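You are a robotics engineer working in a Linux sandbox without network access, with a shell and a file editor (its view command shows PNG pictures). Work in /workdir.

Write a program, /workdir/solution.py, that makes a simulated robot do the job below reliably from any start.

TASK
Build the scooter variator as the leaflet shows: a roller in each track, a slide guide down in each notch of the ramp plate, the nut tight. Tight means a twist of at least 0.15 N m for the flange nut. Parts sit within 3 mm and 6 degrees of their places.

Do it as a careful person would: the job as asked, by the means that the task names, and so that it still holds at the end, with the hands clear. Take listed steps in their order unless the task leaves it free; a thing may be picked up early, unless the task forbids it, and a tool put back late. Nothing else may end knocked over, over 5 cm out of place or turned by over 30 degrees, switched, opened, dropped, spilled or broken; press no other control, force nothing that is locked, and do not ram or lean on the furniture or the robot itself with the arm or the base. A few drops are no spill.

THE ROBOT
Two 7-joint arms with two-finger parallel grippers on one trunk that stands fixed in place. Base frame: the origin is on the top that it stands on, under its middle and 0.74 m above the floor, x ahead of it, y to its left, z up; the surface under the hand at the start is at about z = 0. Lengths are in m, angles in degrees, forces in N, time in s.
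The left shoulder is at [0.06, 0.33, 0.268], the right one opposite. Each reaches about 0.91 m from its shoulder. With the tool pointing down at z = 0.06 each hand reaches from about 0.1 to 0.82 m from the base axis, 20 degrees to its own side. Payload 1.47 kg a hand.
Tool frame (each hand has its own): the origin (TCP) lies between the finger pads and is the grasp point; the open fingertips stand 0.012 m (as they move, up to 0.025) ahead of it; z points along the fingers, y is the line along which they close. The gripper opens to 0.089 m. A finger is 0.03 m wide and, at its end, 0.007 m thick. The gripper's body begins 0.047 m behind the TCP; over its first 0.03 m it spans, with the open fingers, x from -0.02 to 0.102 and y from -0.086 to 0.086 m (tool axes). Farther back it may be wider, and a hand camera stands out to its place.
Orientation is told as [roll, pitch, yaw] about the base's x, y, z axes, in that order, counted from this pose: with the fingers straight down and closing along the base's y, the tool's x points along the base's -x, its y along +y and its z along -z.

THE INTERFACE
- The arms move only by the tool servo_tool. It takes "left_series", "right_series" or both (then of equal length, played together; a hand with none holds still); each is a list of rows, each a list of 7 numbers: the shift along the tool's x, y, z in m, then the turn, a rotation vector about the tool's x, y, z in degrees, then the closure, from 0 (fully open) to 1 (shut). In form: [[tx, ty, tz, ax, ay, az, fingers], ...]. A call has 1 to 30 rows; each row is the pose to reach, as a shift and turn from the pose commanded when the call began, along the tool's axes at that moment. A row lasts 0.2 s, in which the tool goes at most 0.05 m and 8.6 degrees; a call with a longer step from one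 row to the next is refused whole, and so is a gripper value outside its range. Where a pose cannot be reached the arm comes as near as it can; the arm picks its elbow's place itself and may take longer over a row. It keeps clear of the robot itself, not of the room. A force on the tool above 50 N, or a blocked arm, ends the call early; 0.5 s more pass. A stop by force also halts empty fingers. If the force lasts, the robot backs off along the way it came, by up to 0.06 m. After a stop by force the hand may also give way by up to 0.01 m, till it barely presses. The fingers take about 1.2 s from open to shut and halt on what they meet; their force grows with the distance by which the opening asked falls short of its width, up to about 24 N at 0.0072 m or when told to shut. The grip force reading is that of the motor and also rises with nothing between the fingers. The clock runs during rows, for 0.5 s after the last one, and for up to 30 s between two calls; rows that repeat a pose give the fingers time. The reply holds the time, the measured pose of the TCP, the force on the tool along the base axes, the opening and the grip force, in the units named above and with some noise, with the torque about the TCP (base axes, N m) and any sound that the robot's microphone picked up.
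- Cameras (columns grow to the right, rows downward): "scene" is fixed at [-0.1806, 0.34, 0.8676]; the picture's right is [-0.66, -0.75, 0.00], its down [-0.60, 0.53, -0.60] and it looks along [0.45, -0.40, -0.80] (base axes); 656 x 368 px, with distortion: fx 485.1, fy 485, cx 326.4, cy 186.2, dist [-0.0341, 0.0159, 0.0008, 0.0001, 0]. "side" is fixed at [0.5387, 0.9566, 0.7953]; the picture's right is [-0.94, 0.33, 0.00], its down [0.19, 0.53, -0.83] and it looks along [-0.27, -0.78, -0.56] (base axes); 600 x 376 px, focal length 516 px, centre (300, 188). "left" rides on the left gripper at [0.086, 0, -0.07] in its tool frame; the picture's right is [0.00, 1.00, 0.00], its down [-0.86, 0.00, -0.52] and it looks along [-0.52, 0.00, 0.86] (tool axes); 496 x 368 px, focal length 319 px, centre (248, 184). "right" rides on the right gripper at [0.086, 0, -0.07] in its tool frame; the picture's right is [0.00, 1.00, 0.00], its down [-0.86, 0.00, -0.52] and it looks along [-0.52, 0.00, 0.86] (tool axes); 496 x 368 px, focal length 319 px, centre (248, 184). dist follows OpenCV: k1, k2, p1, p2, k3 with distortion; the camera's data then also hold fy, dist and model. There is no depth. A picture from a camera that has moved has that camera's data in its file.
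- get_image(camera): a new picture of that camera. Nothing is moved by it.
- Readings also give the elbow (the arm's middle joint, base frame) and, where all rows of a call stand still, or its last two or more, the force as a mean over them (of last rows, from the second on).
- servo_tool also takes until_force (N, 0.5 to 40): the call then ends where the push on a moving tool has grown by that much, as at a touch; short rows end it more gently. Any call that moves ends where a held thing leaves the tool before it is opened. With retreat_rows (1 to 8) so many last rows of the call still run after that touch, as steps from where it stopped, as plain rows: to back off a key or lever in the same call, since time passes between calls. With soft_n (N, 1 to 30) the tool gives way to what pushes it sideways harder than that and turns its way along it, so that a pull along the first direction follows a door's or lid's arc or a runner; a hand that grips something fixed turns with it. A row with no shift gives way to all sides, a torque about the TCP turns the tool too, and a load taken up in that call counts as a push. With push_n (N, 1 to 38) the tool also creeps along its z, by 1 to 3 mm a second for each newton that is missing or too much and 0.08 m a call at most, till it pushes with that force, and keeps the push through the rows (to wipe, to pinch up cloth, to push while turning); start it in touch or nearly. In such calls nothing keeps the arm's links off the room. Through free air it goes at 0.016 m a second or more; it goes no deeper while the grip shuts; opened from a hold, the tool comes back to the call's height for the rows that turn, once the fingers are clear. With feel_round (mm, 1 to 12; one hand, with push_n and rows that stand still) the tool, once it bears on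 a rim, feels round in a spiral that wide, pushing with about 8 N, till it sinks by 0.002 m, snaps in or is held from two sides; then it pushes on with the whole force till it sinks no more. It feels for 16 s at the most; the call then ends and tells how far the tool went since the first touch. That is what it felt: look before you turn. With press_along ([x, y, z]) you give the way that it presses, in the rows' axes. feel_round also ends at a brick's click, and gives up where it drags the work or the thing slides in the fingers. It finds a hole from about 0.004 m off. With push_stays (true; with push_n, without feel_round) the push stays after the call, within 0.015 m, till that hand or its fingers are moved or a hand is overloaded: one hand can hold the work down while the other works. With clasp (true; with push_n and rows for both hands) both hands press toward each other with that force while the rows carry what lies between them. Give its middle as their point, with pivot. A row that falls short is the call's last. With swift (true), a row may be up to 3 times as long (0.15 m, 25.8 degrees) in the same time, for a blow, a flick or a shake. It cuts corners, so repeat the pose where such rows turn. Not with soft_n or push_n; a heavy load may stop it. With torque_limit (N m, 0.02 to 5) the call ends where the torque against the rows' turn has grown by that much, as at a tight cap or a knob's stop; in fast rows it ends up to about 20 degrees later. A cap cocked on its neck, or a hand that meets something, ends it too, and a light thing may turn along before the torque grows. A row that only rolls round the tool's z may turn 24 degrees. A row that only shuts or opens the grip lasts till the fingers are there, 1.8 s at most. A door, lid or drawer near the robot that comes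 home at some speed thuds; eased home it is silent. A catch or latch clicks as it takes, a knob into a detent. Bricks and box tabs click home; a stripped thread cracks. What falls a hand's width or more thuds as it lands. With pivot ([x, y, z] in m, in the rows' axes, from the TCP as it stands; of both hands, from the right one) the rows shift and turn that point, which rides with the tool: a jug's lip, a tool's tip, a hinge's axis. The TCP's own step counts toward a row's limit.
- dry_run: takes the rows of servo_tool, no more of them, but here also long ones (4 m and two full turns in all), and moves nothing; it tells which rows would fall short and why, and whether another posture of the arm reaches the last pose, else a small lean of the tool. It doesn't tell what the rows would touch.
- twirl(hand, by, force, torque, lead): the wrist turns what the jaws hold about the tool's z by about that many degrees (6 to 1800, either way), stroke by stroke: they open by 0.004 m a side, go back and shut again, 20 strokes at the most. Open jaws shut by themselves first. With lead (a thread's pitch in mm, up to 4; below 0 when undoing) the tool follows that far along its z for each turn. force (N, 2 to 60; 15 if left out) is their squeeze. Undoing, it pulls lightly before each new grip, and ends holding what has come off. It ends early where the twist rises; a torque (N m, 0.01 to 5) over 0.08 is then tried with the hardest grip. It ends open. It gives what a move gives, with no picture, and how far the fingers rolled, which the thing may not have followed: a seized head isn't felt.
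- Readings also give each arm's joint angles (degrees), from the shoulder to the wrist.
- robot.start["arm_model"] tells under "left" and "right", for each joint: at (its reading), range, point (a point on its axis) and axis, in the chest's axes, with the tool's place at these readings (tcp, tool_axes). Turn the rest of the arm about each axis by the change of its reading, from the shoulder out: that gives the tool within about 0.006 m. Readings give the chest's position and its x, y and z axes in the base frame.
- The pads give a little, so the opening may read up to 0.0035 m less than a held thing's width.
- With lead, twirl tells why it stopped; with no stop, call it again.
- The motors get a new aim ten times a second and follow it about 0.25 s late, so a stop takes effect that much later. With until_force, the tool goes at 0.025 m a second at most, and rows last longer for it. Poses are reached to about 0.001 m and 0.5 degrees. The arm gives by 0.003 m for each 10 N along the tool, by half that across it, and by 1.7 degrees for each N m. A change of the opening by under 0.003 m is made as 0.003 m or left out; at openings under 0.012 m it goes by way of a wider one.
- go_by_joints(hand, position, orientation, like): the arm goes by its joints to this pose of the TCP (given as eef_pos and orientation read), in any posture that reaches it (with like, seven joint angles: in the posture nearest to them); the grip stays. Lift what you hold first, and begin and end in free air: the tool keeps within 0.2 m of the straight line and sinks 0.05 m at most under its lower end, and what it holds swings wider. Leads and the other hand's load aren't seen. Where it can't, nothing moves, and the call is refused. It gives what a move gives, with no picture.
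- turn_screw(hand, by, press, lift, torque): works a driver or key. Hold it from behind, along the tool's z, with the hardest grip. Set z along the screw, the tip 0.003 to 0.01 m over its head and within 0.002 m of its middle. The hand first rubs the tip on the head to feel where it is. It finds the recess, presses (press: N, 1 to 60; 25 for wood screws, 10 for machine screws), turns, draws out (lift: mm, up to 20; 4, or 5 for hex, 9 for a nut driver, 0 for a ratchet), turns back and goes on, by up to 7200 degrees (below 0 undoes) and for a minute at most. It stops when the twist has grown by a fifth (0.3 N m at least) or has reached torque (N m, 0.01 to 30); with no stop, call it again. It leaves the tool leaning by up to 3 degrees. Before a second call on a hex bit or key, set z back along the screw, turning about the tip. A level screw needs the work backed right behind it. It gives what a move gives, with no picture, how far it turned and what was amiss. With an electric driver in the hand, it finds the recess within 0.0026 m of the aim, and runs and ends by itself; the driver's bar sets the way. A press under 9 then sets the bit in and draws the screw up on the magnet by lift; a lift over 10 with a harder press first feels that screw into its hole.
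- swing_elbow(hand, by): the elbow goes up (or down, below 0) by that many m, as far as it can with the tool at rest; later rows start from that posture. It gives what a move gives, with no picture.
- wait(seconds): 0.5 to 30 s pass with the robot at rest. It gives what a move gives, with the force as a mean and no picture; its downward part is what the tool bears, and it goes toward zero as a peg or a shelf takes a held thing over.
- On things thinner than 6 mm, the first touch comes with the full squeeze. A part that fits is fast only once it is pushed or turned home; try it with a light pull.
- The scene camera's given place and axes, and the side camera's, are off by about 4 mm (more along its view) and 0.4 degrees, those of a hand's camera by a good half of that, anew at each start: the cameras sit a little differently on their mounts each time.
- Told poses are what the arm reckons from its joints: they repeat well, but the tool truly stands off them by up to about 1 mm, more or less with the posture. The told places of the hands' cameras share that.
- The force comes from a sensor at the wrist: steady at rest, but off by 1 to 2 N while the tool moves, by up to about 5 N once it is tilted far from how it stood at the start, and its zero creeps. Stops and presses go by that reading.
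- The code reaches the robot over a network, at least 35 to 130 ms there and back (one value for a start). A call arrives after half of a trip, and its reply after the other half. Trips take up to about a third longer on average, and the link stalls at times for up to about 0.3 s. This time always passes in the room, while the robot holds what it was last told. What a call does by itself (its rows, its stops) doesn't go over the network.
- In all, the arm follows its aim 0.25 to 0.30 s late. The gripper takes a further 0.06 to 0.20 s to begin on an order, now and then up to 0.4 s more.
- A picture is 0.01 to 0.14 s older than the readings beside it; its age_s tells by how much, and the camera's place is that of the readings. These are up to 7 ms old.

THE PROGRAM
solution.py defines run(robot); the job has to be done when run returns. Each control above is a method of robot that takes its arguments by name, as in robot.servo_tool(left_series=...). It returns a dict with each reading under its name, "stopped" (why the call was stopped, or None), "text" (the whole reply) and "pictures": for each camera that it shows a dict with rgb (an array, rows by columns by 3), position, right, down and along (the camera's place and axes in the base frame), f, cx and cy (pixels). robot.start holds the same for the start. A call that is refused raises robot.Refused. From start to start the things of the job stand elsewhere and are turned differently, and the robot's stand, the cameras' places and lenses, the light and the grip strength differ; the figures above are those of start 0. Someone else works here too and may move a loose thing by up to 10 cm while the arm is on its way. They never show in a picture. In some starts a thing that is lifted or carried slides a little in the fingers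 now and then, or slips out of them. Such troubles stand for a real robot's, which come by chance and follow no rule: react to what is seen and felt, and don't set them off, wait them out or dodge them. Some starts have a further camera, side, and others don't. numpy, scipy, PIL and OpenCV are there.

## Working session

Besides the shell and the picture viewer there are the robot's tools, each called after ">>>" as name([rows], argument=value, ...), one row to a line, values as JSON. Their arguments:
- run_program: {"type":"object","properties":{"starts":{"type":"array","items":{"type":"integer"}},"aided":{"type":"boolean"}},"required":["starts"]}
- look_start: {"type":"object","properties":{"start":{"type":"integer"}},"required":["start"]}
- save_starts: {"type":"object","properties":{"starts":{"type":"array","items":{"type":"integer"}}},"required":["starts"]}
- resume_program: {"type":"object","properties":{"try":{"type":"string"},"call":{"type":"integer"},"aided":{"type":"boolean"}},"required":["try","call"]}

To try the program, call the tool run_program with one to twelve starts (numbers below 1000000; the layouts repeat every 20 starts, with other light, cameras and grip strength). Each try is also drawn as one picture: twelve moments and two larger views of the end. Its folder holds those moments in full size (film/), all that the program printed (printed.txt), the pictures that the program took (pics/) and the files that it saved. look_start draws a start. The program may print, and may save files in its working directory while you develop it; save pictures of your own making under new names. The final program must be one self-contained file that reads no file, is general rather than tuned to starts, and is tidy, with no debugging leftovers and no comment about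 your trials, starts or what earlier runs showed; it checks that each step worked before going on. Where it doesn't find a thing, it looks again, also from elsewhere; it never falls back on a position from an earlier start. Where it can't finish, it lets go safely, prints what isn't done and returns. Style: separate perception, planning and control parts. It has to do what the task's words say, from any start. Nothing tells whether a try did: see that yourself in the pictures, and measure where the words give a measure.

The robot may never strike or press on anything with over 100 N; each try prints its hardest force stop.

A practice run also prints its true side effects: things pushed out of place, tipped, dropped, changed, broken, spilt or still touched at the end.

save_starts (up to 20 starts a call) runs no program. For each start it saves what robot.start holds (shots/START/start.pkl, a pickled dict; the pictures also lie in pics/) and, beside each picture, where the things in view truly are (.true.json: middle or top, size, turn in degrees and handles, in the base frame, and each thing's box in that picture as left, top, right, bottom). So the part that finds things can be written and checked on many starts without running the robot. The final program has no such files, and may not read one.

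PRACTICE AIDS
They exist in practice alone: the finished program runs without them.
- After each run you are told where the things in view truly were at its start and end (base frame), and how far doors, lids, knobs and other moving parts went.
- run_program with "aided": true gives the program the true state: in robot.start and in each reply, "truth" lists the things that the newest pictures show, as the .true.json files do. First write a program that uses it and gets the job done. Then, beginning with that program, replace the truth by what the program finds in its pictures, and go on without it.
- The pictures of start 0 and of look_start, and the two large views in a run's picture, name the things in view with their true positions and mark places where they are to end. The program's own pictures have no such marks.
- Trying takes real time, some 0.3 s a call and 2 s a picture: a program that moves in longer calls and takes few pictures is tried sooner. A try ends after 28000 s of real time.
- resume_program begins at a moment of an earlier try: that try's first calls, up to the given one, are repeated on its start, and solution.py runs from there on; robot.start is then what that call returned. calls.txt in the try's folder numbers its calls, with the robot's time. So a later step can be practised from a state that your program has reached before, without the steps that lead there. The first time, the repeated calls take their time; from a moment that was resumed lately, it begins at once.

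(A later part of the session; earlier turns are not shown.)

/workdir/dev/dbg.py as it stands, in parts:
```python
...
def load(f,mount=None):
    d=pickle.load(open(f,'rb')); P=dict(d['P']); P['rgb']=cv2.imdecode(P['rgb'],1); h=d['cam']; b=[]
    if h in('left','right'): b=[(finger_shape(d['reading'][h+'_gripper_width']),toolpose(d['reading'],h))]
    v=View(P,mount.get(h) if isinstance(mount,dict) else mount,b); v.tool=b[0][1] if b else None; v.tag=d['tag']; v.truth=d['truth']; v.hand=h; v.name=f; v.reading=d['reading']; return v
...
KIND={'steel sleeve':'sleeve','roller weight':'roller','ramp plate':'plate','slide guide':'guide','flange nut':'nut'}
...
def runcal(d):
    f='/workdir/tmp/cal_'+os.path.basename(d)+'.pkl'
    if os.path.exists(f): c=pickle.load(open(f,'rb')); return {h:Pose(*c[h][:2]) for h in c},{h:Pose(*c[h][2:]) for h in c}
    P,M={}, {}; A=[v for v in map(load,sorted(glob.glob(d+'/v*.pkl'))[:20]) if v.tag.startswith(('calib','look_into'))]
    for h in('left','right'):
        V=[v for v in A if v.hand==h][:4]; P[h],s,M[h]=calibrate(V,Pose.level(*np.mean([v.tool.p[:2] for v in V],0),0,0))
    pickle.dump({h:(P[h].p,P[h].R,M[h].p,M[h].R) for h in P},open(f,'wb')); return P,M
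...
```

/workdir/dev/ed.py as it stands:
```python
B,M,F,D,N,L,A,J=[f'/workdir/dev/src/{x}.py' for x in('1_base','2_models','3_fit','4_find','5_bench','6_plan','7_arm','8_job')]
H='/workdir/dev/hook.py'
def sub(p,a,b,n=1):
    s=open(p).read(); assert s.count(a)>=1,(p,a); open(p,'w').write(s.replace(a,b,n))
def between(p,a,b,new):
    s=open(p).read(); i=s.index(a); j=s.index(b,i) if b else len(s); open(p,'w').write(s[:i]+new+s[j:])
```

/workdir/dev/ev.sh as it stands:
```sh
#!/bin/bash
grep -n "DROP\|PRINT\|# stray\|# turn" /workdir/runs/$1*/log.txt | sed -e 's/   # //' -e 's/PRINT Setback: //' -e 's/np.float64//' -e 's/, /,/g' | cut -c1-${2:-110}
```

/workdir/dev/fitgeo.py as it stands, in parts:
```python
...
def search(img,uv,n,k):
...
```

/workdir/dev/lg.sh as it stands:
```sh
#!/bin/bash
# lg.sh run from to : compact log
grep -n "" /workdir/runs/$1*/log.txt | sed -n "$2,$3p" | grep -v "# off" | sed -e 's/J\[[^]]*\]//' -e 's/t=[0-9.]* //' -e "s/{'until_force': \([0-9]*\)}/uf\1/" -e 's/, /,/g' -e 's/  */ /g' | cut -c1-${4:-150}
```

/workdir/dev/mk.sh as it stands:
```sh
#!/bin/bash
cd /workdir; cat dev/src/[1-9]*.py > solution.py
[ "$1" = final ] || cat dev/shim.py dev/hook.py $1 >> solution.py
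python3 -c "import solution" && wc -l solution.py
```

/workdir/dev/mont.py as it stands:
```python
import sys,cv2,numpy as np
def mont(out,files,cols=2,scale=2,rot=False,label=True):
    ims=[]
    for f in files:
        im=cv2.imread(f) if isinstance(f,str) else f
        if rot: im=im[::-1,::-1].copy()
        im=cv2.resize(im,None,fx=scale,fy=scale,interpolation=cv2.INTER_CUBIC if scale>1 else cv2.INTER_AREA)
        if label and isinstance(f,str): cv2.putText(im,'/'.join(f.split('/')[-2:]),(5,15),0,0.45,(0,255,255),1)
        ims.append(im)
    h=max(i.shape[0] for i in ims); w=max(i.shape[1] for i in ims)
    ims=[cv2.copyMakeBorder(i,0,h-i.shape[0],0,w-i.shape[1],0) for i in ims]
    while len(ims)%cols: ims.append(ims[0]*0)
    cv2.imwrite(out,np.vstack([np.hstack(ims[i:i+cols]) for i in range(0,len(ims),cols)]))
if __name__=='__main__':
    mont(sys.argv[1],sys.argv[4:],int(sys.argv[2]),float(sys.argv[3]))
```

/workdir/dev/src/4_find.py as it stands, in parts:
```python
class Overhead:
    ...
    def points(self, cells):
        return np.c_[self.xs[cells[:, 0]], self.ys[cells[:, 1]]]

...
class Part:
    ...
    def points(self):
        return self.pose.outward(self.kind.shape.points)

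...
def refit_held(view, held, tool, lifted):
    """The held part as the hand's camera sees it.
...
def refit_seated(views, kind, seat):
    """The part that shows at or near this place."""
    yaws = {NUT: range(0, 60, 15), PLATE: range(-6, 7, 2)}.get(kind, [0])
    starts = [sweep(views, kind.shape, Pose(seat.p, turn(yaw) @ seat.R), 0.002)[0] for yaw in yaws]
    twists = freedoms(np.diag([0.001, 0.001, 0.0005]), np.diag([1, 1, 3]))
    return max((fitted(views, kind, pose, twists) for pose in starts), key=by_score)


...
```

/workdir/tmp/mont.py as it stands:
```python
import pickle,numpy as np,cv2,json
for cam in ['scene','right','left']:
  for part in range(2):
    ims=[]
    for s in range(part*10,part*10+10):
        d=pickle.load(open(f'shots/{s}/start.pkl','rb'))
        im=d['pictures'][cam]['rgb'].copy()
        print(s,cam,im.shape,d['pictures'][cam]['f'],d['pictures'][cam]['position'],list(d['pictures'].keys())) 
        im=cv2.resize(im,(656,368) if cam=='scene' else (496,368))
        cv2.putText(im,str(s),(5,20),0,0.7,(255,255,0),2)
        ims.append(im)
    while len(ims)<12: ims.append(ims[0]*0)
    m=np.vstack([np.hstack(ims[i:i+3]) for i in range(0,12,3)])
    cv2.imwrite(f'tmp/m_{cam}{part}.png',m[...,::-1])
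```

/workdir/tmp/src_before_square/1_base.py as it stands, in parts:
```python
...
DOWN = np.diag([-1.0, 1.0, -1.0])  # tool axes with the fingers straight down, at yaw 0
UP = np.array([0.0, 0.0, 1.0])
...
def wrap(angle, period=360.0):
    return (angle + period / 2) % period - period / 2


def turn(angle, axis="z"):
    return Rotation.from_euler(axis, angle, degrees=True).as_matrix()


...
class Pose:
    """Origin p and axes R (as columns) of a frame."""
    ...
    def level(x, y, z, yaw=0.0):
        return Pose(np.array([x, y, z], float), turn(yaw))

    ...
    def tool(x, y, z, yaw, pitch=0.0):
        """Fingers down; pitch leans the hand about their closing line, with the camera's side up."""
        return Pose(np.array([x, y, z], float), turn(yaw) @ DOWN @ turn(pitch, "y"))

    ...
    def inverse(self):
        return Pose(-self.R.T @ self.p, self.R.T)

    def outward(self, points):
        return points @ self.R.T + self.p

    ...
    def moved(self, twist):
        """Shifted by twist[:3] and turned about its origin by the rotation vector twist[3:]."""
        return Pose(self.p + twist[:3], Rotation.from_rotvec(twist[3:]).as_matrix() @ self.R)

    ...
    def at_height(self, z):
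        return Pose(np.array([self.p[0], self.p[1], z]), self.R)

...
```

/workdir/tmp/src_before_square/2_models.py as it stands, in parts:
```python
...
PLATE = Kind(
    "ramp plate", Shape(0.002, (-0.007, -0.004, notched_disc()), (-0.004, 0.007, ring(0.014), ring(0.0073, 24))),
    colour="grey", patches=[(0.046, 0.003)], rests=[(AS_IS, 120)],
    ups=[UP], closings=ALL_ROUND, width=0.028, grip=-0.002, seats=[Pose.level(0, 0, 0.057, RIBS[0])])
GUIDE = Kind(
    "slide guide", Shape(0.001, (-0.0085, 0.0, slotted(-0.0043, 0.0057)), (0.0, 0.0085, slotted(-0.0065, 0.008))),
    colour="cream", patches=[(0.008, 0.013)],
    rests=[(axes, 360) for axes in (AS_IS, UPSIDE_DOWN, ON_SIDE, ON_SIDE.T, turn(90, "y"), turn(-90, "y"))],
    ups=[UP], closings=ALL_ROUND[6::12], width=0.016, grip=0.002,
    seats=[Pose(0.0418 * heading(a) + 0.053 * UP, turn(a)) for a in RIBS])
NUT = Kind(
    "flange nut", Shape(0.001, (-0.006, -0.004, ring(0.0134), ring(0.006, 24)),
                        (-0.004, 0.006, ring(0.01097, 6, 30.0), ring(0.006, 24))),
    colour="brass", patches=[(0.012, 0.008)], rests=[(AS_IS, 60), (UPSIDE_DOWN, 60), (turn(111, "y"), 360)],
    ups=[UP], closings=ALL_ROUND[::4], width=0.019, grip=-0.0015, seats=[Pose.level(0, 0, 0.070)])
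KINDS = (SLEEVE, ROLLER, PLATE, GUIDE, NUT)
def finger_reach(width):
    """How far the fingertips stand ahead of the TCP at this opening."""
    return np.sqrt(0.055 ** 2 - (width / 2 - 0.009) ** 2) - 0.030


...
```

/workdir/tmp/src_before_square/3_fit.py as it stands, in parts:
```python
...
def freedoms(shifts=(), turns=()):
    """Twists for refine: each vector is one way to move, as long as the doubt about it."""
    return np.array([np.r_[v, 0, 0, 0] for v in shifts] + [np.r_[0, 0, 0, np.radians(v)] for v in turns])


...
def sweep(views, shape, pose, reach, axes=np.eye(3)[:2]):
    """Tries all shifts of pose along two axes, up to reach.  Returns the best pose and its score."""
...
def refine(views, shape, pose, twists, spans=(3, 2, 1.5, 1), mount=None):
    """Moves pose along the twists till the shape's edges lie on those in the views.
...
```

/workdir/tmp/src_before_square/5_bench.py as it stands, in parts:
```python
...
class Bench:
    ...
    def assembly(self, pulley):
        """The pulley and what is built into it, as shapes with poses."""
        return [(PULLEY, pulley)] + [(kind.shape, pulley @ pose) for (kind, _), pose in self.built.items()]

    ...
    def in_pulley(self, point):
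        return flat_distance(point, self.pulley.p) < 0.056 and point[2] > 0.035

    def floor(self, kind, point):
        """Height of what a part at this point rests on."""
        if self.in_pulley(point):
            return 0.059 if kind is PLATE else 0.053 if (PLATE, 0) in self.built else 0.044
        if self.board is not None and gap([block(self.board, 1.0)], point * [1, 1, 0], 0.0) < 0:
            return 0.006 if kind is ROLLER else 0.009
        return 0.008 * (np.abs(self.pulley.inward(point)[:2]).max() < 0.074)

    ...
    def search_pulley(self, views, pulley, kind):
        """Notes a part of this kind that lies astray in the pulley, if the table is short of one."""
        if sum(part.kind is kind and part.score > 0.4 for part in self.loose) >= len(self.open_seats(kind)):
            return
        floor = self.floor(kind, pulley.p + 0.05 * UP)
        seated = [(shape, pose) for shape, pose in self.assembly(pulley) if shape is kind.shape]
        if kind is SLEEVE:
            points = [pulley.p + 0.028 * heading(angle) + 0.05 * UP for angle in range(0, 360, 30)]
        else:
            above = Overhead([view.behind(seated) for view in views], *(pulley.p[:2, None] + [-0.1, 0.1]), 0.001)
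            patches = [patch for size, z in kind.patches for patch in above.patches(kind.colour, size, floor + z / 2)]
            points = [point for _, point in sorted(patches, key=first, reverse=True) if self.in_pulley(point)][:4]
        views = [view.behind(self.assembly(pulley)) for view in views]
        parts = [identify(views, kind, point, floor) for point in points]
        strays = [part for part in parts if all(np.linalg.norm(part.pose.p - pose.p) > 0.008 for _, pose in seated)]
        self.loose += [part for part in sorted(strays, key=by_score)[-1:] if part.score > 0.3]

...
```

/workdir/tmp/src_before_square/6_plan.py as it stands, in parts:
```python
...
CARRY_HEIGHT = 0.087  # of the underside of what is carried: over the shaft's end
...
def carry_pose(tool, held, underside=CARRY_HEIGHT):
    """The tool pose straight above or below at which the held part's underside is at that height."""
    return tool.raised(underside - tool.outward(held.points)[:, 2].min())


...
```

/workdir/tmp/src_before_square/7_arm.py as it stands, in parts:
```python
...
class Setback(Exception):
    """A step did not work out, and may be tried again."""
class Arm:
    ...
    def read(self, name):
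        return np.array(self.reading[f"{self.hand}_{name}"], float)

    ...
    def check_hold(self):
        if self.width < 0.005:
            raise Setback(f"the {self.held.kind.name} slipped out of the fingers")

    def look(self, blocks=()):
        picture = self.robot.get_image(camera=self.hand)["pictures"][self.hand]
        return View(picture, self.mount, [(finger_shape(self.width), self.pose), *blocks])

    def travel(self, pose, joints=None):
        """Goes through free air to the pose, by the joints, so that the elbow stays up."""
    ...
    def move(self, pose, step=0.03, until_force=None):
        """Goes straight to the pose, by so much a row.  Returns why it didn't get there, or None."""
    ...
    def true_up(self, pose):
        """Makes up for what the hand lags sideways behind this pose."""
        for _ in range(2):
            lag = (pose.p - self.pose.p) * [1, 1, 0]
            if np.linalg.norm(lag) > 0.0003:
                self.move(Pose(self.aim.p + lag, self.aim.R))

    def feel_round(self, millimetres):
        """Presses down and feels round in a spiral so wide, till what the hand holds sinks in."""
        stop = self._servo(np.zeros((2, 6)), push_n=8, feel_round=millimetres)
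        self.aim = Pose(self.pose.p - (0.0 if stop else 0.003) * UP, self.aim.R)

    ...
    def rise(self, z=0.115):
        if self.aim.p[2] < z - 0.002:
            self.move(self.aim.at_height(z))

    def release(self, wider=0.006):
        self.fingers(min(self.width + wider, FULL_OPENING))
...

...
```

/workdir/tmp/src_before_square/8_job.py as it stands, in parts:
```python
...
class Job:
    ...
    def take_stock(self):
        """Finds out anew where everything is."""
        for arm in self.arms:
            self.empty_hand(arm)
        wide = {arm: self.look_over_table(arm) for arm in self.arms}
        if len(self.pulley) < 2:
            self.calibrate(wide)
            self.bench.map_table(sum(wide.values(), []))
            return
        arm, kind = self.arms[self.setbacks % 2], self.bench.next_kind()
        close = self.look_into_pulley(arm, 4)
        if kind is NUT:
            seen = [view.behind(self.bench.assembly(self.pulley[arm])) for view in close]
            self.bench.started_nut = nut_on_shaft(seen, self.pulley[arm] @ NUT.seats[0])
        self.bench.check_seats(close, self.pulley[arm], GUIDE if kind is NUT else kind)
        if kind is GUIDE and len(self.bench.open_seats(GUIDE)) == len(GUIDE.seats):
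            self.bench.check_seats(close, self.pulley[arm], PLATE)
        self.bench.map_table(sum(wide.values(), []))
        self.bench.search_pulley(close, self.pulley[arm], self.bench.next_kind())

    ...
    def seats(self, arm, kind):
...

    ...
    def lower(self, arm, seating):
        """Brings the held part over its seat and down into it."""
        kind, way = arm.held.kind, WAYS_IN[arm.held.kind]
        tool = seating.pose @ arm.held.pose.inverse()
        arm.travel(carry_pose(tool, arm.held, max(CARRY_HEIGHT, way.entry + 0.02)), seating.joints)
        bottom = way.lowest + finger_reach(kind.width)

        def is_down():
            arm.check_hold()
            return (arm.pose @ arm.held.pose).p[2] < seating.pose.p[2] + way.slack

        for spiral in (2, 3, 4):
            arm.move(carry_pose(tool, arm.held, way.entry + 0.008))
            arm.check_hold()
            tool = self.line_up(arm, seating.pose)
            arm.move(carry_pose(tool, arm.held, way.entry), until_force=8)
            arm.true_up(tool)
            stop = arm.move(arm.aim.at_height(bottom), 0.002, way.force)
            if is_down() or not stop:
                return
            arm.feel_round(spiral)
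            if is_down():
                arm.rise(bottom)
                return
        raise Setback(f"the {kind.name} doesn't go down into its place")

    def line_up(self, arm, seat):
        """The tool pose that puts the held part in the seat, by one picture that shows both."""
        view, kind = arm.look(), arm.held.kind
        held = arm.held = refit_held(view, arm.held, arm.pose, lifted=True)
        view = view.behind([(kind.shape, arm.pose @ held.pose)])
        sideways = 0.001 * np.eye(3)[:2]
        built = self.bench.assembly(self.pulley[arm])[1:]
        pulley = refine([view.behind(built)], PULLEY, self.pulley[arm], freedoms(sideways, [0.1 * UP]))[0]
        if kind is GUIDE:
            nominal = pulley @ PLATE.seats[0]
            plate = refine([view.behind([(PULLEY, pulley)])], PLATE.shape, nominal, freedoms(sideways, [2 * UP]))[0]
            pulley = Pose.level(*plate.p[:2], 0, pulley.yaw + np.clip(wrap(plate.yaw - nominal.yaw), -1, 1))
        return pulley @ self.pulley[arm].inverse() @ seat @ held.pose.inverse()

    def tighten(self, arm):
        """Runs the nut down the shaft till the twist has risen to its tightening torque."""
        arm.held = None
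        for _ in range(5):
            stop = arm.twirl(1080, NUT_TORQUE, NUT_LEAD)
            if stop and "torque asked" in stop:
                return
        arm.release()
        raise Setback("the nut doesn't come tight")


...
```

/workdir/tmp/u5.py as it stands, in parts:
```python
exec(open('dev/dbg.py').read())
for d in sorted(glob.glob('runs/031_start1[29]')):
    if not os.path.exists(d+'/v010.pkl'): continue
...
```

```bash
cd /workdir && cat > tmp/e21.py <<'EOF'
exec(open('dev/ed.py').read())
between(D,'def refit_held','def refit_seated','''def refit_held(view, held, tool, lifted):
    """The held part as the hand's camera sees it.

    While it stands, only its place between the pads is in doubt; once lifted, how far it has slid down.
    """
    (x, y, z), shape, pose = tool.R.T, held.kind.shape, tool @ held.pose
    way, reach = (UP, 0.008) if lifted else (x, 0.004)
    aside, twists = 0.0003 / reach * y, freedoms([0.003 * way, 0.0001 * x, 0.00005 * y], [0.1 * z])
    tilts, spins = [0], []
    if held.kind is PLATE:  # large enough to show all of its pose
        aside, tilts = (0.5 * x, range(-9, 10, 3)) if lifted else (aside, tilts)
        twists, spins = freedoms([0.003 * way, 0.002 * x, 0.0001 * y], [5 * z, 2 * y * lifted]), range(-14, 15, 2)

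    def best(starts):
        return max((refine([view], shape, start, twists)[:2] for start in starts), key=second)

    tilted = [pose.moved(np.r_[0, 0, 0, np.radians(tilt) * y]) for tilt in tilts]
    pose, score = best(sweep([view], shape, start, reach, np.array([way, aside]))[0] for start in tilted)
    if spins:
        pose, score = best(pose @ Pose.level(0, 0, 0, spin) for spin in spins)
    return Part(held.kind, tool.inverse() @ pose, score)


''')
EOF
python3 tmp/e21.py && sed -i "s/runs\/031_start1\[29\]/runs\/0[23]*_start*/" tmp/u5.py && python3 tmp/u5.py | cut -c1-110; sed -i "s/yaw0=60/yaw0=60+float(sys.argv[1])/" tmp/u5.py; for a in 4 -7; do python3 tmp/u5.py $a | cut -c1-90; done
```

```text
020_start10 66 true yaw 0 tilt 0 | fit -0.1 lean 0.0 d[-0.5 -0.8 -0.7] s0.67 0.2s || true 0 z0.057 fit 0.0 s0.
020_start11 60 true yaw 0 tilt 0 | fit -0.1 lean 0.1 d[ 0.1  0.4 -0. ] s0.68 0.2s || true 0 z0.057 fit -0.3 s0
020_start13 72 true yaw 0 tilt 0 | fit -0.0 lean 0.0 d[-0.4 -0.1  0.1] s0.74 0.2s || true 0 z0.057 fit 0.0 s0.
020_start7 64 true yaw 0 tilt 0 | fit -0.1 lean 0.0 d[-1.  -0.4  0.1] s0.62 0.2s || true 0 z0.057 fit -0.3 s0.
028_start18 221 true yaw 0 tilt 0 | fit 0.0 lean 0.4 d[ 0.2  0.  -0.5] s0.70 0.3s || true 0 z0.057 fit 0.1 s0.
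030_start2 126 true yaw 0 tilt 0 | fit -0.4 lean 0.5 d[ 0.6 -0.2 -0.2] s0.67 0.2s
031_start0 75 true yaw 0 tilt 0 | fit -0.1 lean 0.1 d[ 0.8 -0.7 -0.5] s0.68 0.2s || true 0 z0.057 fit -0.4 s0.
031_start12 75 true yaw 0 tilt 0 | fit 0.3 lean 0.1 d[ 1.   0.3 -0.5] s0.61 0.2s || true -2 z0.057 fit -2.2 s0
031_start12 223 true yaw 9 tilt 0 | fit 9.7 lean 0.3 d[-0.2  0.4 -0.4] s0.65 0.2s || true 4 z0.057 fit 4.4 s0.
031_start15 62 true yaw 0 tilt 0 | fit 0.3 lean 0.2 d[-0.1  0.5 -0.5] s0.77 0.2s || true 0 z0.057 fit 0.3 s0.5
031_start16 74 true yaw 0 tilt 0 | fit 0.0 lean 0.8 d[ 1.   0.3 -0. ] s0.78 0.2s || true 0 z0.057 fit -0.1 s0.
031_start17 62 true yaw 0 tilt 0 | fit -0.2 lean 0.1 d[ 0.6 -0.4 -0.5] s0.66 0.2s || true 0 z0.057 fit -0.4 s0
031_start19 62 true yaw -5 tilt 5 | fit -4.8 lean 4.7 d[0.3 0.4 0.4] s0.69 0.2s || true -5 z0.057 fit -4.7 s0.
031_start19 108 true yaw 0 tilt 0 | fit 0.1 lean 0.4 d[0.1 0.3 0.3] s0.70 0.2s || true -1 z0.057 fit -1.2 s0.5
020_start10 66 true yaw 0 tilt 0 | fit -0.1 lean 0.0 d[-0.5 -0.8 -0.7] s0.66 0.2s || true 
020_start11 60 true yaw 0 tilt 0 | fit -0.1 lean 0.2 d[0.1 0.4 0. ] s0.69 0.2s || true 0 z
020_start13 72 true yaw 0 tilt 0 | fit -0.0 lean 0.0 d[-0.4 -0.1  0.1] s0.75 0.2s || true 
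020_start7 64 true yaw 0 tilt 0 | fit -0.1 lean 0.1 d[-1.  -0.4  0.2] s0.63 0.2s || true 0
028_start18 221 true yaw 0 tilt 0 | fit 0.0 lean 0.4 d[ 0.2  0.  -0.5] s0.70 0.2s || true 
030_start2 126 true yaw 0 tilt 0 | fit -0.4 lean 0.5 d[ 0.6 -0.2 -0.2] s0.65 0.2s
031_start0 75 true yaw 0 tilt 0 | fit -0.2 lean 0.2 d[ 0.8 -0.7 -0.5] s0.67 0.3s || true 0
031_start12 75 true yaw 0 tilt 0 | fit 0.2 lean 0.1 d[ 1.   0.3 -0.5] s0.60 0.2s || true -
031_start12 223 true yaw 9 tilt 0 | fit 9.7 lean 0.3 d[-0.2  0.4 -0.4] s0.64 0.2s || true 
031_start15 62 true yaw 0 tilt 0 | fit 0.2 lean 0.2 d[-0.1  0.5 -0.5] s0.77 0.2s || true 0
031_start16 74 true yaw 0 tilt 0 | fit 0.0 lean 0.8 d[ 1.   0.3 -0. ] s0.77 0.2s || true 0
031_start17 62 true yaw 0 tilt 0 | fit -0.2 lean 0.1 d[ 0.6 -0.4 -0.5] s0.67 0.2s || true 
031_start19 62 true yaw -5 tilt 5 | fit -4.8 lean 4.8 d[0.3 0.4 0.4] s0.70 0.2s || true -5
031_start19 108 true yaw 0 tilt 0 | fit -0.0 lean 0.5 d[0.  0.3 0.3] s0.71 0.2s || true -1
020_start10 66 true yaw 0 tilt 0 | fit -0.1 lean 0.0 d[-0.5 -0.8 -0.7] s0.67 0.2s || true 
020_start11 60 true yaw 0 tilt 0 | fit -0.1 lean 0.1 d[ 0.1  0.4 -0. ] s0.69 0.2s || true 
020_start13 72 true yaw 0 tilt 0 | fit -0.0 lean 0.0 d[-0.4 -0.1  0.1] s0.75 0.2s || true 
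020_start7 64 true yaw 0 tilt 0 | fit -0.1 lean 0.1 d[-1.  -0.4  0.2] s0.62 0.2s || true 0
028_start18 221 true yaw 0 tilt 0 | fit 0.0 lean 0.4 d[ 0.2  0.  -0.5] s0.70 0.2s || true 
030_start2 126 true yaw 0 tilt 0 | fit -0.4 lean 0.5 d[ 0.6 -0.2 -0.2] s0.66 0.2s
031_start0 75 true yaw 0 tilt 0 | fit -0.2 lean 0.1 d[ 0.8 -0.7 -0.5] s0.68 0.2s || true 0
031_start12 75 true yaw 0 tilt 0 | fit 0.3 lean 0.1 d[ 1.   0.3 -0.5] s0.61 0.2s || true -
031_start12 223 true yaw 9 tilt 0 | fit 9.7 lean 0.3 d[-0.2  0.4 -0.4] s0.64 0.2s || true 
031_start15 62 true yaw 0 tilt 0 | fit 0.3 lean 0.2 d[-0.1  0.5 -0.5] s0.77 0.2s || true 0
031_start16 74 true yaw 0 tilt 0 | fit 0.0 lean 0.8 d[ 1.   0.3 -0. ] s0.77 0.2s || true 0
031_start17 62 true yaw 0 tilt 0 | fit -0.2 lean 0.1 d[ 0.6 -0.4 -0.5] s0.67 0.2s || true 
031_start19 62 true yaw -5 tilt 5 | fit -4.9 lean 4.8 d[0.3 0.4 0.4] s0.70 0.2s || true -5
031_start19 108 true yaw 0 tilt 0 | fit 0.1 lean 0.4 d[0.  0.3 0.3] s0.69 0.2s || true -1 
```

```bash
cd /workdir && cat > tmp/u6.py <<'EOF'
exec(open('dev/dbg.py').read())
def fit2(view,held,tool):
    (x,y,z),kind,pose=tool.R.T,held.kind,tool@held.pose; shape=kind.shape
    reach=0.008; aside=0.0003/reach*y
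    pivot=pose.p+UP*(kind.grip+shape.points[:,2].max())/2
    out=[]
    for tilt in range(-12,13,3):
        R=Rotation.from_rotvec(tilt*y,degrees=True).as_matrix()
        st=Pose(pivot+R@(pose.p-pivot),R@pose.R)
        tw=freedoms([0.003*UP,0.0001*x,0.00005*y],[0.1*z])
        p,s,_=refine([view],shape,sweep([view],shape,st,reach,np.array([UP,aside]))[0],tw)
        out.append((s,tilt,p))
    return out
for d in sorted(glob.glob('runs/0[23]*_start*')):
    if not os.path.exists(d+'/v010.pkl'): continue
    L=open(d+'/log.txt').read().splitlines(); P=None; p00=None
    for n,l in enumerate(L):
        if re.match(r'\d+ picture (\d+) (\w+) take',l): p00=None
        m=re.match(r'\d+ picture (\d+) (\w+) line_up',l)
        if not m: continue
        k=re.search(r'held (\D+) \[',L[n+1])[1]
        if k in('ramp plate','roller'): continue
        kind=[x for x in KINDS if x.name==k][0]
        if P is None: P,M=runcal(d)
        i=int(m[1]); v=load(d+f'/v{i:03d}.pkl',M)
        T=[t for t in v.truth if t['name'] in KIND and np.linalg.norm(np.array(t['centre'])-v.tool.outward(np.array([0,0,0.028])))<0.02]
        if not T: continue
        T=T[0]
        if p00 is None: p00=np.array(re.search(r'\[(.*?)\]',L[n+1])[1].split(),float)*1e-3
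        best=None
        for flip in ((0,180) if kind is GUIDE else (0,)):
            R=turn(flip+(30 if False else 0))@DOWN.T if kind is not NUT else turn(0)@DOWN.T
            held=Part(kind,Pose(p00,DOWN@turn(flip+(30 if kind is NUT else 0))))
            o=fit2(v,held,v.tool)
            if best is None or max(x[0] for x in o)>max(x[0] for x in best): best=o
        b=max(best,key=first); tt=min(T['tilt'],180-T['tilt'])
        flag='*' if (tt>2)!=(b[0]>1.12*best[4][0] and abs(b[1])>=3) else ' '
        print(flag,d[5:],i,k[-5:],'true',tt,'best',b[1],f'{b[0]:.2f}/{best[4][0]:.2f}','dz',round((b[2].p[2]-T['centre'][2])*1e3,1),round((best[4][2].p[2]-T['centre'][2])*1e3,1)) if flag=='*' or tt>1 else None
EOF
python3 tmp/u6.py
```

```text
* 020_start10 78 guide true 0 best -3 0.57/0.46 dz -0.1 0.2
* 020_start10 84 guide true 0 best -6 0.48/0.40 dz 1.2 0.6
* 020_start11 18 leeve true 0 best -3 0.49/0.42 dz -0.5 -0.1
* 020_start13 78 guide true 0 best 3 0.69/0.43 dz 0.3 0.2
* 020_start13 84 guide true 0 best -3 0.57/0.45 dz 0.3 0.6
* 020_start13 90 guide true 0 best -3 0.67/0.50 dz -0.7 -0.6
* 020_start7 76 guide true 0 best -3 0.53/0.43 dz 0.6 0.3
* 020_start7 202 e nut true 0 best 3 0.47/0.33 dz -0.6 -0.7
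* 020_start7 205 e nut true 0 best -3 0.46/0.41 dz -0.2 -0.3
* 025_start15 34 leeve true 0 best -3 0.57/0.48 dz -0.2 0.4
* 028_start18 278 guide true 0 best -3 0.55/0.48 dz -0.5 -0.8
* 028_start18 342 guide true 1 best 3 0.62/0.54 dz -0.5 0.1
  030_start16 31 leeve true 7 best -3 0.54/0.39 dz 1.3 0.7
  030_start19 128 leeve true 7 best -9 0.55/0.47 dz 0.4 0.8
* 030_start2 58 leeve true 0 best -3 0.50/0.44 dz 0.2 0.6
* 030_start5 59 leeve true 0 best 3 0.43/0.37 dz -0.7 -0.6
* 031_start0 18 leeve true 0 best -3 0.52/0.37 dz -0.6 1.7
* 031_start0 87 guide true 0 best 3 0.57/0.44 dz 0.7 1.0
* 031_start0 108 guide true 0 best 3 0.60/0.47 dz -0.3 -0.3
* 031_start0 153 e nut true 0 best -3 0.64/0.54 dz -0.3 -0.3
  031_start12 230 guide true 2 best -3 0.59/0.57 dz 0.2 0.3
* 031_start12 246 guide true 5 best 0 0.41/0.41 dz -0.2 -0.2
* 031_start12 247 guide true 7 best 3 0.41/0.41 dz -7.9 -8.2
* 031_start12 301 guide true 5 best -6 0.65/0.58 dz -0.4 -0.7
  031_start12 302 guide true 7 best -6 0.66/0.41 dz 0.5 -6.7
* 031_start12 353 guide true 2 best 3 0.53/0.41 dz 0.2 0.5
* 031_start12 373 e nut true 0 best -3 0.60/0.39 dz -0.6 -0.6
* 031_start15 18 leeve true 0 best -3 0.57/0.49 dz -0.5 -0.0
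* 031_start17 74 guide true 0 best -3 0.62/0.54 dz 0.4 0.5
* 031_start17 80 guide true 0 best 3 0.53/0.43 dz 0.1 0.5
* 031_start19 69 guide true 4 best -3 0.63/0.58 dz 0.2 0.0
  031_start19 70 guide true 10 best -6 0.58/0.47 dz -0.5 -0.3
```

```bash
cd /workdir && grep -h "# held" runs/0[123]*/log.txt | python3 -c "
import sys,re,collections
import numpy as np
c=collections.defaultdict(list)
for l in sys.stdin:
    m=re.search(r'held (\D+) \[.*?\] d\[(.*?)\].* ([\d.]+)$',l)
    if m: c[m[1]].append((eval(m[2])[2],float(m[3])))
for k,v in c.items():
    a=np.array(v); print(k,len(a),[tuple(x) for x in a[abs(a[:,0])>1.5].tolist()])
"; python3 - <<'EOF'
import pickle
rows=pickle.load(open('/workdir/tmp/held_rows.pkl','rb'))
import collections,numpy as np
for k in ('sleeve','roller','plate','guide','nut'):
    z=np.array([r[4][2] for r in rows if r[2]==k and r[3]]); print(k,np.median(z),sorted((z-np.median(z)).round(1).tolist())[:3],sorted((z-np.median(z)).round(1).tolist())[-6:])
EOF
```

```text
sleeve 37 [(-2.5, 0.37)]
roller 201 [(2.0, 0.63), (-1.8, 0.57), (-1.6, 0.78), (8.4, 0.55), (2.2, 0.66), (1.6, 0.56), (2.0, 0.64), (2.6, 0.55), (-1.7, 0.62), (1.7, 0.5), (1.6, 0.63), (1.9, 0.56)]
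ramp plate 34 [(5.7, 0.38), (1.9, 0.31)]
slide guide 87 [(7.6, 0.36)]
flange nut 29 []
sleeve 35.6 [-4.1, -3.8, -0.5] [0.4, 0.7, 0.8, 0.8, 0.8, 1.3]
roller 26.7 [-1.1, -0.8, -0.8] [0.6, 0.8, 0.9, 1.0, 1.3, 1.5]
plate 22.65 [-0.8, -0.6, -0.5] [0.2, 0.2, 0.2, 0.9, 1.8, 2.2]
guide 26.9 [-0.6, -0.5, -0.5] [0.5, 0.5, 0.6, 1.0, 1.2, 1.4]
nut 23.6 [-0.3, -0.2, -0.2] [0.0, 0.1, 0.4, 0.6, 0.7, 0.7]
```

```bash
cd /workdir && grep -n -E "# held (roller|ramp plate).*,( 8.4| 5.7)\]" runs/0[123]*/log.txt | cut -c1-160
```

```text
runs/018_start5/log.txt:376:   # held roller [ 1.2 -0.2 27. ] d[0.0, 0.2, 8.4] r[0.0, 0.0, -0.0] 0.55
runs/018_start9/log.txt:458:   # held ramp plate [-0.1  0.3 22.8] d[0.0, -0.3, 5.7] r[0.0, -0.0, 1.5] 0.38
```

```bash
cd /workdir && dev/lg.sh 018_start5 360 392 150; ls runs/018_start5 | head; ls runs/018_start5/pics | head -3;  dev/lg.sh 018_start9 452 476 150
```

```text
360:251 servo l [0.229,0.2969,0.0366] [0.1,0.0,168.9] F[0.5,0.1,-0.5] w=0.0148 
361:252 picture 68 left take roller
362: # grip roller [ 0.1 0. 27. ] d[1.1,-0.2,-0.0] r[0.0,0.0,-0.0] 0.56
363:253 servo l [0.2294,0.297,0.1236] [0.1,0.0,169.0] F[0.4,0.0,-0.7] w=0.0148 
365:254 go_by l [0.3455,0.2937,0.1401] [-8.5,19.2,156.9] F[0.4,-0.5,-0.9] w=0.0148 
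366:255 go_by l [0.4386,0.2527,0.1816] [-19.4,32.4,136.9] F[0.6,-0.4,-0.9] w=0.0148 
367:256 go_by l [0.4941,0.1806,0.2238] [-31.0,37.0,111.6] F[1.3,-0.3,-1.0] w=0.0148 
368:257 go_by l [0.5069,0.0969,0.2424] [-37.4,34.2,87.7] F[0.2,0.2,-1.6] w=0.0148 
369:258 go_by l [0.4841,0.0226,0.2345] [-36.0,26.9,68.2] F[0.7,0.0,-0.5] w=0.0148 
370:259 go_by l [0.4431,-0.0204,0.2021] [-28.0,18.3,53.2] F[0.6,0.2,-0.9] w=0.0148 
371:260 go_by l [0.4032,-0.0238,0.1594] [-14.9,9.0,41.1] F[0.7,0.5,-1.3] w=0.0148 
372:261 go_by l [0.3802,0.0056,0.1233] [0.1,0.1,29.8] F[0.4,-0.4,-0.7] w=0.0148 
373:262 servo l [0.3806,0.006,0.1053] [0.0,0.2,29.9] F[0.3,-0.3,-0.9] w=0.0148 
375:263 picture 69 left line_up
376: # held roller [ 1.2 -0.2 27. ] d[0.0,0.2,8.4] r[0.0,0.0,-0.0] 0.55
377:264 servo l [0.3806,0.006,0.1055] [0.0,0.2,29.9] F[0.3,0.0,-1.1] w=0.0148 uf8 
379:265 servo l [0.3802,0.0054,0.0733] [0.0,0.2,29.9] F[0.4,-0.2,-0.7] w=0.0148 uf4 
381:266 servo l [0.3807,0.0051,0.0734] [0.0,0.2,29.9] F[0.2,-0.3,-0.5] w=0.0213 
382:267 servo l [0.3804,0.0056,0.1349] [-0.1,0.2,29.9] F[0.4,-0.2,-0.7] w=0.0213 
384:268 go_by l [0.355,-0.0091,0.1344] [0.0,0.2,-4.1] F[0.5,-0.3,-1.1] w=0.0213 
385:269 picture 70 left look_into_pulley
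386:270 go_by l [0.3558,-0.0095,0.1346] [0.1,0.1,86.0] F[0.2,-0.1,-0.6] w=0.0213 
387:271 picture 71 left look_into_pulley
388: # seated roller d[-1.3,0.2,-0.1] r[-0.2,-0.1,1.5] 0.53
389:272 go_by l [0.2537,-0.2266,0.1144] [-0.1,0.0,119.9] F[0.9,-0.1,-0.8] w=0.0213 
390:273 servo l [0.2538,-0.2258,0.1155] [0.0,0.0,119.9] F[0.4,-0.2,-0.9] w=0.0399 
391:274 picture 72 left examine ramp plate
392: # locate ramp plate [255.0,-225.4,7.0] [0.0,0.0,113.0] 0.6
calls.txt
film
film.png
log.txt
pics
printed.txt
solution.py
v001.pkl
v002.pkl
v003.pkl
000_left.json
000_left.png
000_right.json
452:307 go_by r [0.4186,-0.0466,0.2012] [-28.2,-19.7,120.7] F[-0.6,-0.6,-1.9] w=0.0269 
453:308 go_by r [0.3821,-0.0623,0.1558] [-15.4,-10.3,128.0] F[-0.5,-0.7,-2.1] w=0.0269 
454:309 go_by r [0.3554,-0.1101,0.129] [-0.2,0.0,134.5] F[-0.5,-0.5,-2.1] w=0.0269 
455:310 servo r [0.3549,-0.1102,0.1165] [0.0,-0.1,134.9] F[-0.3,-0.6,-1.9] w=0.0269 
457:311 picture 96 right line_up
458: # held ramp plate [-0.1 0.3 22.8] d[0.0,-0.3,5.7] r[0.0,-0.0,1.5] 0.38
459:312 servo r [0.3551,-0.1102,0.115] [-0.1,-0.1,136.3] F[-0.3,-0.4,-2.0] w=0.0269 uf8 
461:313 servo r [0.3546,-0.1102,0.0936] [-0.1,-0.2,136.3] F[-1.2,0.7,-1.7] w=0.0269 uf5 stopped in row 2 (right hand): the force on the tool changed b
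463:314 servo r [0.3554,-0.1105,0.1225] [-0.1,-0.1,136.3] F[-0.3,-0.6,-2.0] w=0.0269 
465:315 picture 97 right line_up
466: # held ramp plate [-0.1 -0. 28.5] d[0.1,0.2,-1.4] r[-0.0,-0.0,-1.9] 0.38
467:316 servo r [0.3543,-0.1098,0.1137] [0.0,-0.1,134.5] F[-0.3,-0.6,-2.1] w=0.0269 uf8 
469:317 servo r [0.354,-0.1094,0.0858] [0.0,-0.1,134.5] F[-0.5,-0.5,-2.0] w=0.0269 uf5 stopped in row 2 (right hand): the force on the tool changed by
471:318 servo r [0.355,-0.109,0.1213] [0.0,-0.1,134.5] F[-0.5,-0.7,-2.0] w=0.0269 
473:319 picture 98 right line_up
474: # held ramp plate [ 0.1 0.2 27.1] d[0.1,0.1,-0.1] r[0.0,0.0,1.2] 0.45
475:320 servo r [0.3543,-0.1099,0.1133] [0.0,-0.2,135.5] F[-0.5,-0.5,-1.9] w=0.0269 uf8 
```

```bash
cd /workdir && cat > tmp/e22.py <<'EOF'
exec(open('dev/ed.py').read())
sub(D,"(UP, 0.008) if lifted","(UP, 0.005) if lifted")
sub(N,"""        if self.in_pulley(point):
            return 0.059 if kind is PLATE else 0.053 if (PLATE, 0) in self.built else 0.044
""","""        if self.in_pulley(point) and kind is PLATE:
            return 0.059 if point[2] > 0.061 else 0.050  # on the ribs, or down between them
        if self.in_pulley(point):
            return 0.053 if (PLATE, 0) in self.built else 0.044
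""")
sub(N,"floor = self.floor(kind, pulley.p + 0.05 * UP)","floor = self.floor(kind, pulley.p + 0.07 * UP)")
sub(J,"""        if kind is NUT:
            self.tighten(arm)
        arm.release()
""","""        if kind is PLATE:
            self.square(arm)
        if kind is NUT:
            self.tighten(arm)
        arm.release()
""")
between(J,"        tool = seating.pose @ arm.held.pose.inverse()\n        arm.travel","    def line_up",'''        tool = seating.pose @ arm.held.pose.inverse()
        bottom = way.lowest + finger_reach(kind.width)

        def is_down():
            arm.check_hold()
            return (arm.pose @ arm.held.pose).p[2] < seating.pose.p[2] + way.slack

        for spiral in (2, 3, 4):
            arm.travel(carry_pose(tool, arm.held, max(CARRY_HEIGHT, way.entry + 0.02)), seating.joints)
            arm.move(carry_pose(tool, arm.held, way.entry + 0.008))
            arm.check_hold()
            tool = self.line_up(arm, seating.pose)
            arm.move(carry_pose(tool, arm.held, way.entry), until_force=8)
            arm.true_up(tool)
            stop = arm.move(arm.aim.at_height(bottom), 0.002, way.force)
            if is_down() or not stop:
                return
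            arm.feel_round(spiral)
            if is_down():
                arm.rise(bottom)
                return
            arm.rise(carry_pose(arm.aim, arm.held).p[2])
        raise Setback(f"the {kind.name} doesn't go down into its place")

''')
sub(J,"    def tighten(self, arm):",'''    def square(self, arm):
        """Turns the plate on the shaft till each rib stands in the middle of its notch."""
        seat = self.pulley[arm] @ PLATE.seats[0]
        for _ in range(3):
            plate = refit_seated([arm.look(self.bench.assembly(self.pulley[arm]))], PLATE, seat)
            askew = wrap(plate.pose.yaw - seat.yaw)
            if abs(askew) < 0.6 or plate.score < 0.27:
                return
            arm.move(Pose(arm.aim.p, turn(-askew) @ arm.aim.R))

    def tighten(self, arm):''')
EOF
python3 tmp/e22.py && dev/mk.sh && rm -rf runs/01[0-9]_* runs/00* && du -sh runs
```

```text
1808 solution.py
1.8G	runs
```

>>> run_program(starts=[19,12], aided=true)

```text
start 19: the program ran to its end; ended at 707 s after 352 calls; force stops 0; side effects: none; picture: runs/032_start19/film.png
truly, at the start (base frame, m): steel sleeve middle [0.107, -0.089, 0.021], turned -12.0 degrees; roller weight middle [0.169, 0.139, 0.016], turned -18.0 degrees; roller weight middle [0.155, 0.097, 0.016], turned -18.0 degrees; roller weight middle [0.141, 0.055, 0.016], turned -18.0 degrees; roller weight middle [0.223, 0.121, 0.016], turned 162.0 degrees; roller weight middle [0.209, 0.079, 0.016], turned 162.0 degrees; roller weight middle [0.196, 0.037, 0.016], turned 162.0 degrees; ramp plate middle [0.243, -0.41, 0.007], turned 133.0 degrees; slide guide middle [0.346, -0.285, 0.009], turned 34.0 degrees; slide guide middle [0.442, 0.152, 0.009],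 turned 2.0 degrees; slide guide middle [0.33, 0.073, 0.009], turned -29.0 degrees; flange nut middle [0.299, 0.022, 0.006], turned 90.0 degrees; leaflet middle [0.523, -0.146, 0.133], turned -99.0 degrees; roller board middle [0.182, 0.088, 0.004], turned -108.0 degrees; new brake pad middle [0.345, 0.456, 0.031], turned -90.0 degrees
truly, at the end (base frame, m): steel sleeve middle [0.305, -0.11, 0.029], turned -19.0 degrees; roller weight middle [0.329, -0.124, 0.04], turned -30.0 degrees; roller weight middle [0.329, -0.096, 0.04], turned -150.0 degrees; roller weight middle [0.281, -0.096, 0.04], turned -30.0 degrees; roller weight middle [0.305, -0.083, 0.04], turned -90.0 degrees; roller weight middle [0.305, -0.137, 0.04], turned -90.0 degrees; roller weight middle [0.281, -0.124, 0.04], turned -150.0 degrees; ramp plate middle [0.305, -0.111, 0.057], turned 59.0 degrees; slide guide middle [0.263, -0.11, 0.053], turned -180.0 degrees; slide guide middle [0.326, -0.075, 0.053], turned 60.0 degrees; slide guide middle [0.326, -0.146, 0.053], turned -60.0 degrees; flange nut middle [0.305, -0.11, 0.07], turned 74.0 degrees; leaflet middle [0.537, -0.122, 0.133], turned -95.0 degrees; leaflet middle [0.573, 0.57, 0.133], turned -90.0 degrees; roller board middle [0.182, 0.088, 0.004], turned -108.0 degrees
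The variator is built and its nut is tight.

start 12: the program ran to its end; ended at 670 s after 354 calls; force stops 0; side effects: none; picture: runs/032_start12/film.png
truly, at the start (base frame, m): steel sleeve middle [0.408, -0.286, 0.021], turned -77.0 degrees; roller weight middle [0.284, 0.243, 0.016], turned 10.0 degrees; roller weight middle [0.291, 0.2, 0.016], turned 10.0 degrees; roller weight middle [0.299, 0.156, 0.016], turned 10.0 degrees; roller weight middle [0.34, 0.253, 0.016], turned -170.0 degrees; roller weight middle [0.348, 0.209, 0.016], turned -170.0 degrees; roller weight middle [0.355, 0.166, 0.016], turned -170.0 degrees; ramp plate middle [0.208, -0.209, 0.007], turned 10.0 degrees; slide guide middle [0.237, -0.07, 0.009], turned 174.0 degrees; slide guide middle [0.361, 0.101, 0.009], turned 78.0 degrees; slide guide middle [0.469, 0.347, 0.009], turned -110.0 degrees; flange nut middle [0.312, -0.273, 0.006], turned 72.0 degrees; roller board middle [0.319, 0.205, 0.004], turned -80.0 degrees; leaflet middle [0.551, 0.045, 0.133], turned -76.0 degrees; new brake pad middle [0.395, 0.556, 0.031], turned -90.0 degrees
truly, at the end (base frame, m): steel sleeve middle [0.355, -0.01, 0.029], turned 131.0 degrees; roller weight middle [0.331, 0.004, 0.04], turned -30.0 degrees; roller weight middle [0.331, -0.023, 0.04], turned 30.0 degrees; roller weight middle [0.379, 0.004, 0.04], turned 30.0 degrees; roller weight middle [0.379, -0.024, 0.04], turned 150.0 degrees; roller weight middle [0.354, 0.018, 0.04], turned -90.0 degrees; roller weight middle [0.355, -0.037, 0.04], turned -89.0 degrees; ramp plate middle [0.355, -0.01, 0.057], turned 60.0 degrees; slide guide middle [0.313, -0.009, 0.053], turned -180.0 degrees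; slide guide middle [0.375, -0.046, 0.053], turned -60.0 degrees; slide guide middle [0.376, 0.026, 0.053], turned 60.0 degrees; flange nut middle [0.355, -0.01, 0.07], turned -43.0 degrees; roller board middle [0.319, 0.205, 0.004], turned -80.0 degrees; new brake pad middle [0.395, 0.556, 0.031], turned -90.0 degrees
The variator is built and its nut is tight.
```

```bash
cd /workdir && python3 dev/rep.py 032 | cut -c1-200; for r in 032_start19 032_start12; do echo == $r; dev/ev.sh $r | cut -c1-150; n=$(grep -n "held ramp" runs/$r/log.txt | tail -1 | cut -d: -f1); dev/lg.sh $r $n $((n+22)) 140; done
```

```text
032_start12 cal 0.47 0.62 0.51 | loc sle0.54 rol0.56 pla0.74 gui0.56 nut0.67 | held sle1:0.34/1.2 rol6:0.52/1.7 pla1:0.80/0.3 gui3:0.45/0.3 nut1:0.59/0.4 | seat sle0.17/1.0 rol0.45/1.4 pla0.55/0.4 gui
032_start19 cal 0.47 0.59 0.59 | loc sle0.57 rol0.56 pla0.74 gui0.55 nut0.53 | held sle1:0.63/0.5 rol6:0.34/1.0 pla1:0.69/0.8 gui3:0.40/0.9 nut1:0.69/0.8 | seat sle0.20/0.7 rol0.43/0.7 pla0.41/0.9 gui
== 032_start19
563:PRINT The variator is built and its nut is tight.
372: # held ramp plate [-0.3 -0.5 22.9] d[-0.6,0.0,-0.5] r[-0.2,-5.5,3.3] 0.69
373:238 servo r [0.3039,-0.108,0.1089] [-0.1,5.8,123.4] F[-0.3,0.5,-1.8] w=0.0281 uf8 
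375:239 servo r [0.3042,-0.1091,0.1082] [-0.1,5.7,123.3] F[-0.3,0.3,-1.6] w=0.0281 
377:240 servo r [0.3042,-0.1091,0.1083] [-0.1,5.7,123.3] F[-0.3,0.3,-1.6] w=0.0281 
379:241 servo r [0.3043,-0.1085,0.079] [-0.2,5.7,123.3] F[-1.3,-0.4,2.5] w=0.0281 uf6 
381:242 picture 63 right square
382: # seated ramp plate d[0.5,0.7,0.4] r[-0.2,-0.1,-0.1] 0.41
383:243 servo r [0.3044,-0.1084,0.0789] [-0.1,5.7,123.4] F[-0.6,0.3,0.3] w=0.0343 
384:244 servo r [0.304,-0.1086,0.1354] [-0.1,5.7,123.3] F[-0.4,0.2,0.0] w=0.0343 
386:245 go_by r [0.3052,-0.1099,0.1353] [-0.1,0.0,87.0] F[-0.5,0.3,0.4] w=0.0343 
387:246 picture 64 right look_into_pulley
388:247 go_by r [0.3054,-0.1096,0.1351] [-0.1,0.0,177.1] F[-0.6,0.2,0.1] w=0.0343 
389:248 picture 65 right look_into_pulley
390: # seated ramp plate d[0.5,0.2,0.3] r[0.0,-0.0,-0.1] 0.51
391:249 go_by r [0.33,-0.3601,0.3206] [-0.2,0.0,109.9] F[-0.4,0.2,0.5] w=0.0343 
392:250 go_by l [0.3273,0.0712,0.115] [0.0,-0.1,-150.0] F[-0.3,0.1,0.3] w=0.0208 
393:251 servo l [0.328,0.0721,0.1154] [0.0,0.0,-150.0] F[0.0,-0.2,0.1] w=0.0281 
394:252 picture 66 left examine slide guide
== 032_start12
570:PRINT The variator is built and its nut is tight.
372: # held ramp plate [-0.1 0.1 22.8] d[-0.1,0.0,-0.3] r[-0.0,0.2,0.0] 0.8
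373:235 servo l [0.3551,-0.0108,0.1086] [0.0,-0.5,135.5] F[0.1,-0.1,-2.3] w=0.0269 uf8 
375:236 servo l [0.3552,-0.0092,0.109] [0.0,-0.5,135.6] F[0.1,0.1,-2.3] w=0.0269 
377:237 servo l [0.3551,-0.0091,0.1087] [0.0,-0.4,135.6] F[0.0,-0.2,-2.5] w=0.0269 
379:238 servo l [0.3556,-0.0091,0.0798] [0.0,-0.5,135.6] F[0.1,-0.1,-2.4] w=0.0269 uf6 stopped in row 17 (left hand): the force on the tool 
381:239 picture 63 left square
382: # seated ramp plate d[0.3,0.2,-0.1] r[-0.0,0.0,0.2] 0.55
383:240 servo l [0.3558,-0.0094,0.0802] [0.0,-0.4,135.6] F[-0.1,0.0,-0.3] w=0.0328 
384:241 servo l [0.3558,-0.0098,0.1347] [0.0,-0.4,135.5] F[0.1,-0.3,-0.4] w=0.0328 
386:242 go_by l [0.356,-0.0097,0.1356] [0.1,-0.1,176.2] F[-0.1,-0.2,-0.4] w=0.0328 
387:243 picture 64 left look_into_pulley
388:244 go_by l [0.3552,-0.0098,0.1349] [0.1,0.1,85.8] F[0.1,-0.2,-0.6] w=0.0328 
389:245 picture 65 left look_into_pulley
390: # seated ramp plate d[0.4,0.0,0.2] r[-0.1,0.2,0.1] 0.55
391:246 go_by l [0.3551,-0.0097,0.2345] [0.0,0.2,85.8] F[0.1,-0.2,0.0] w=0.0328 
392:247 go_by l [0.4712,0.3439,0.2144] [0.0,0.2,-180.0] F[-0.1,0.0,-0.4] w=0.0328 
393:248 go_by l [0.4715,0.3452,0.115] [0.0,0.2,-180.0] F[0.0,-0.1,-0.3] w=0.0328 
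394:249 servo l [0.4714,0.3452,0.115] [0.0,0.2,-180.0] F[0.1,-0.1,-0.4] w=0.0275 
```

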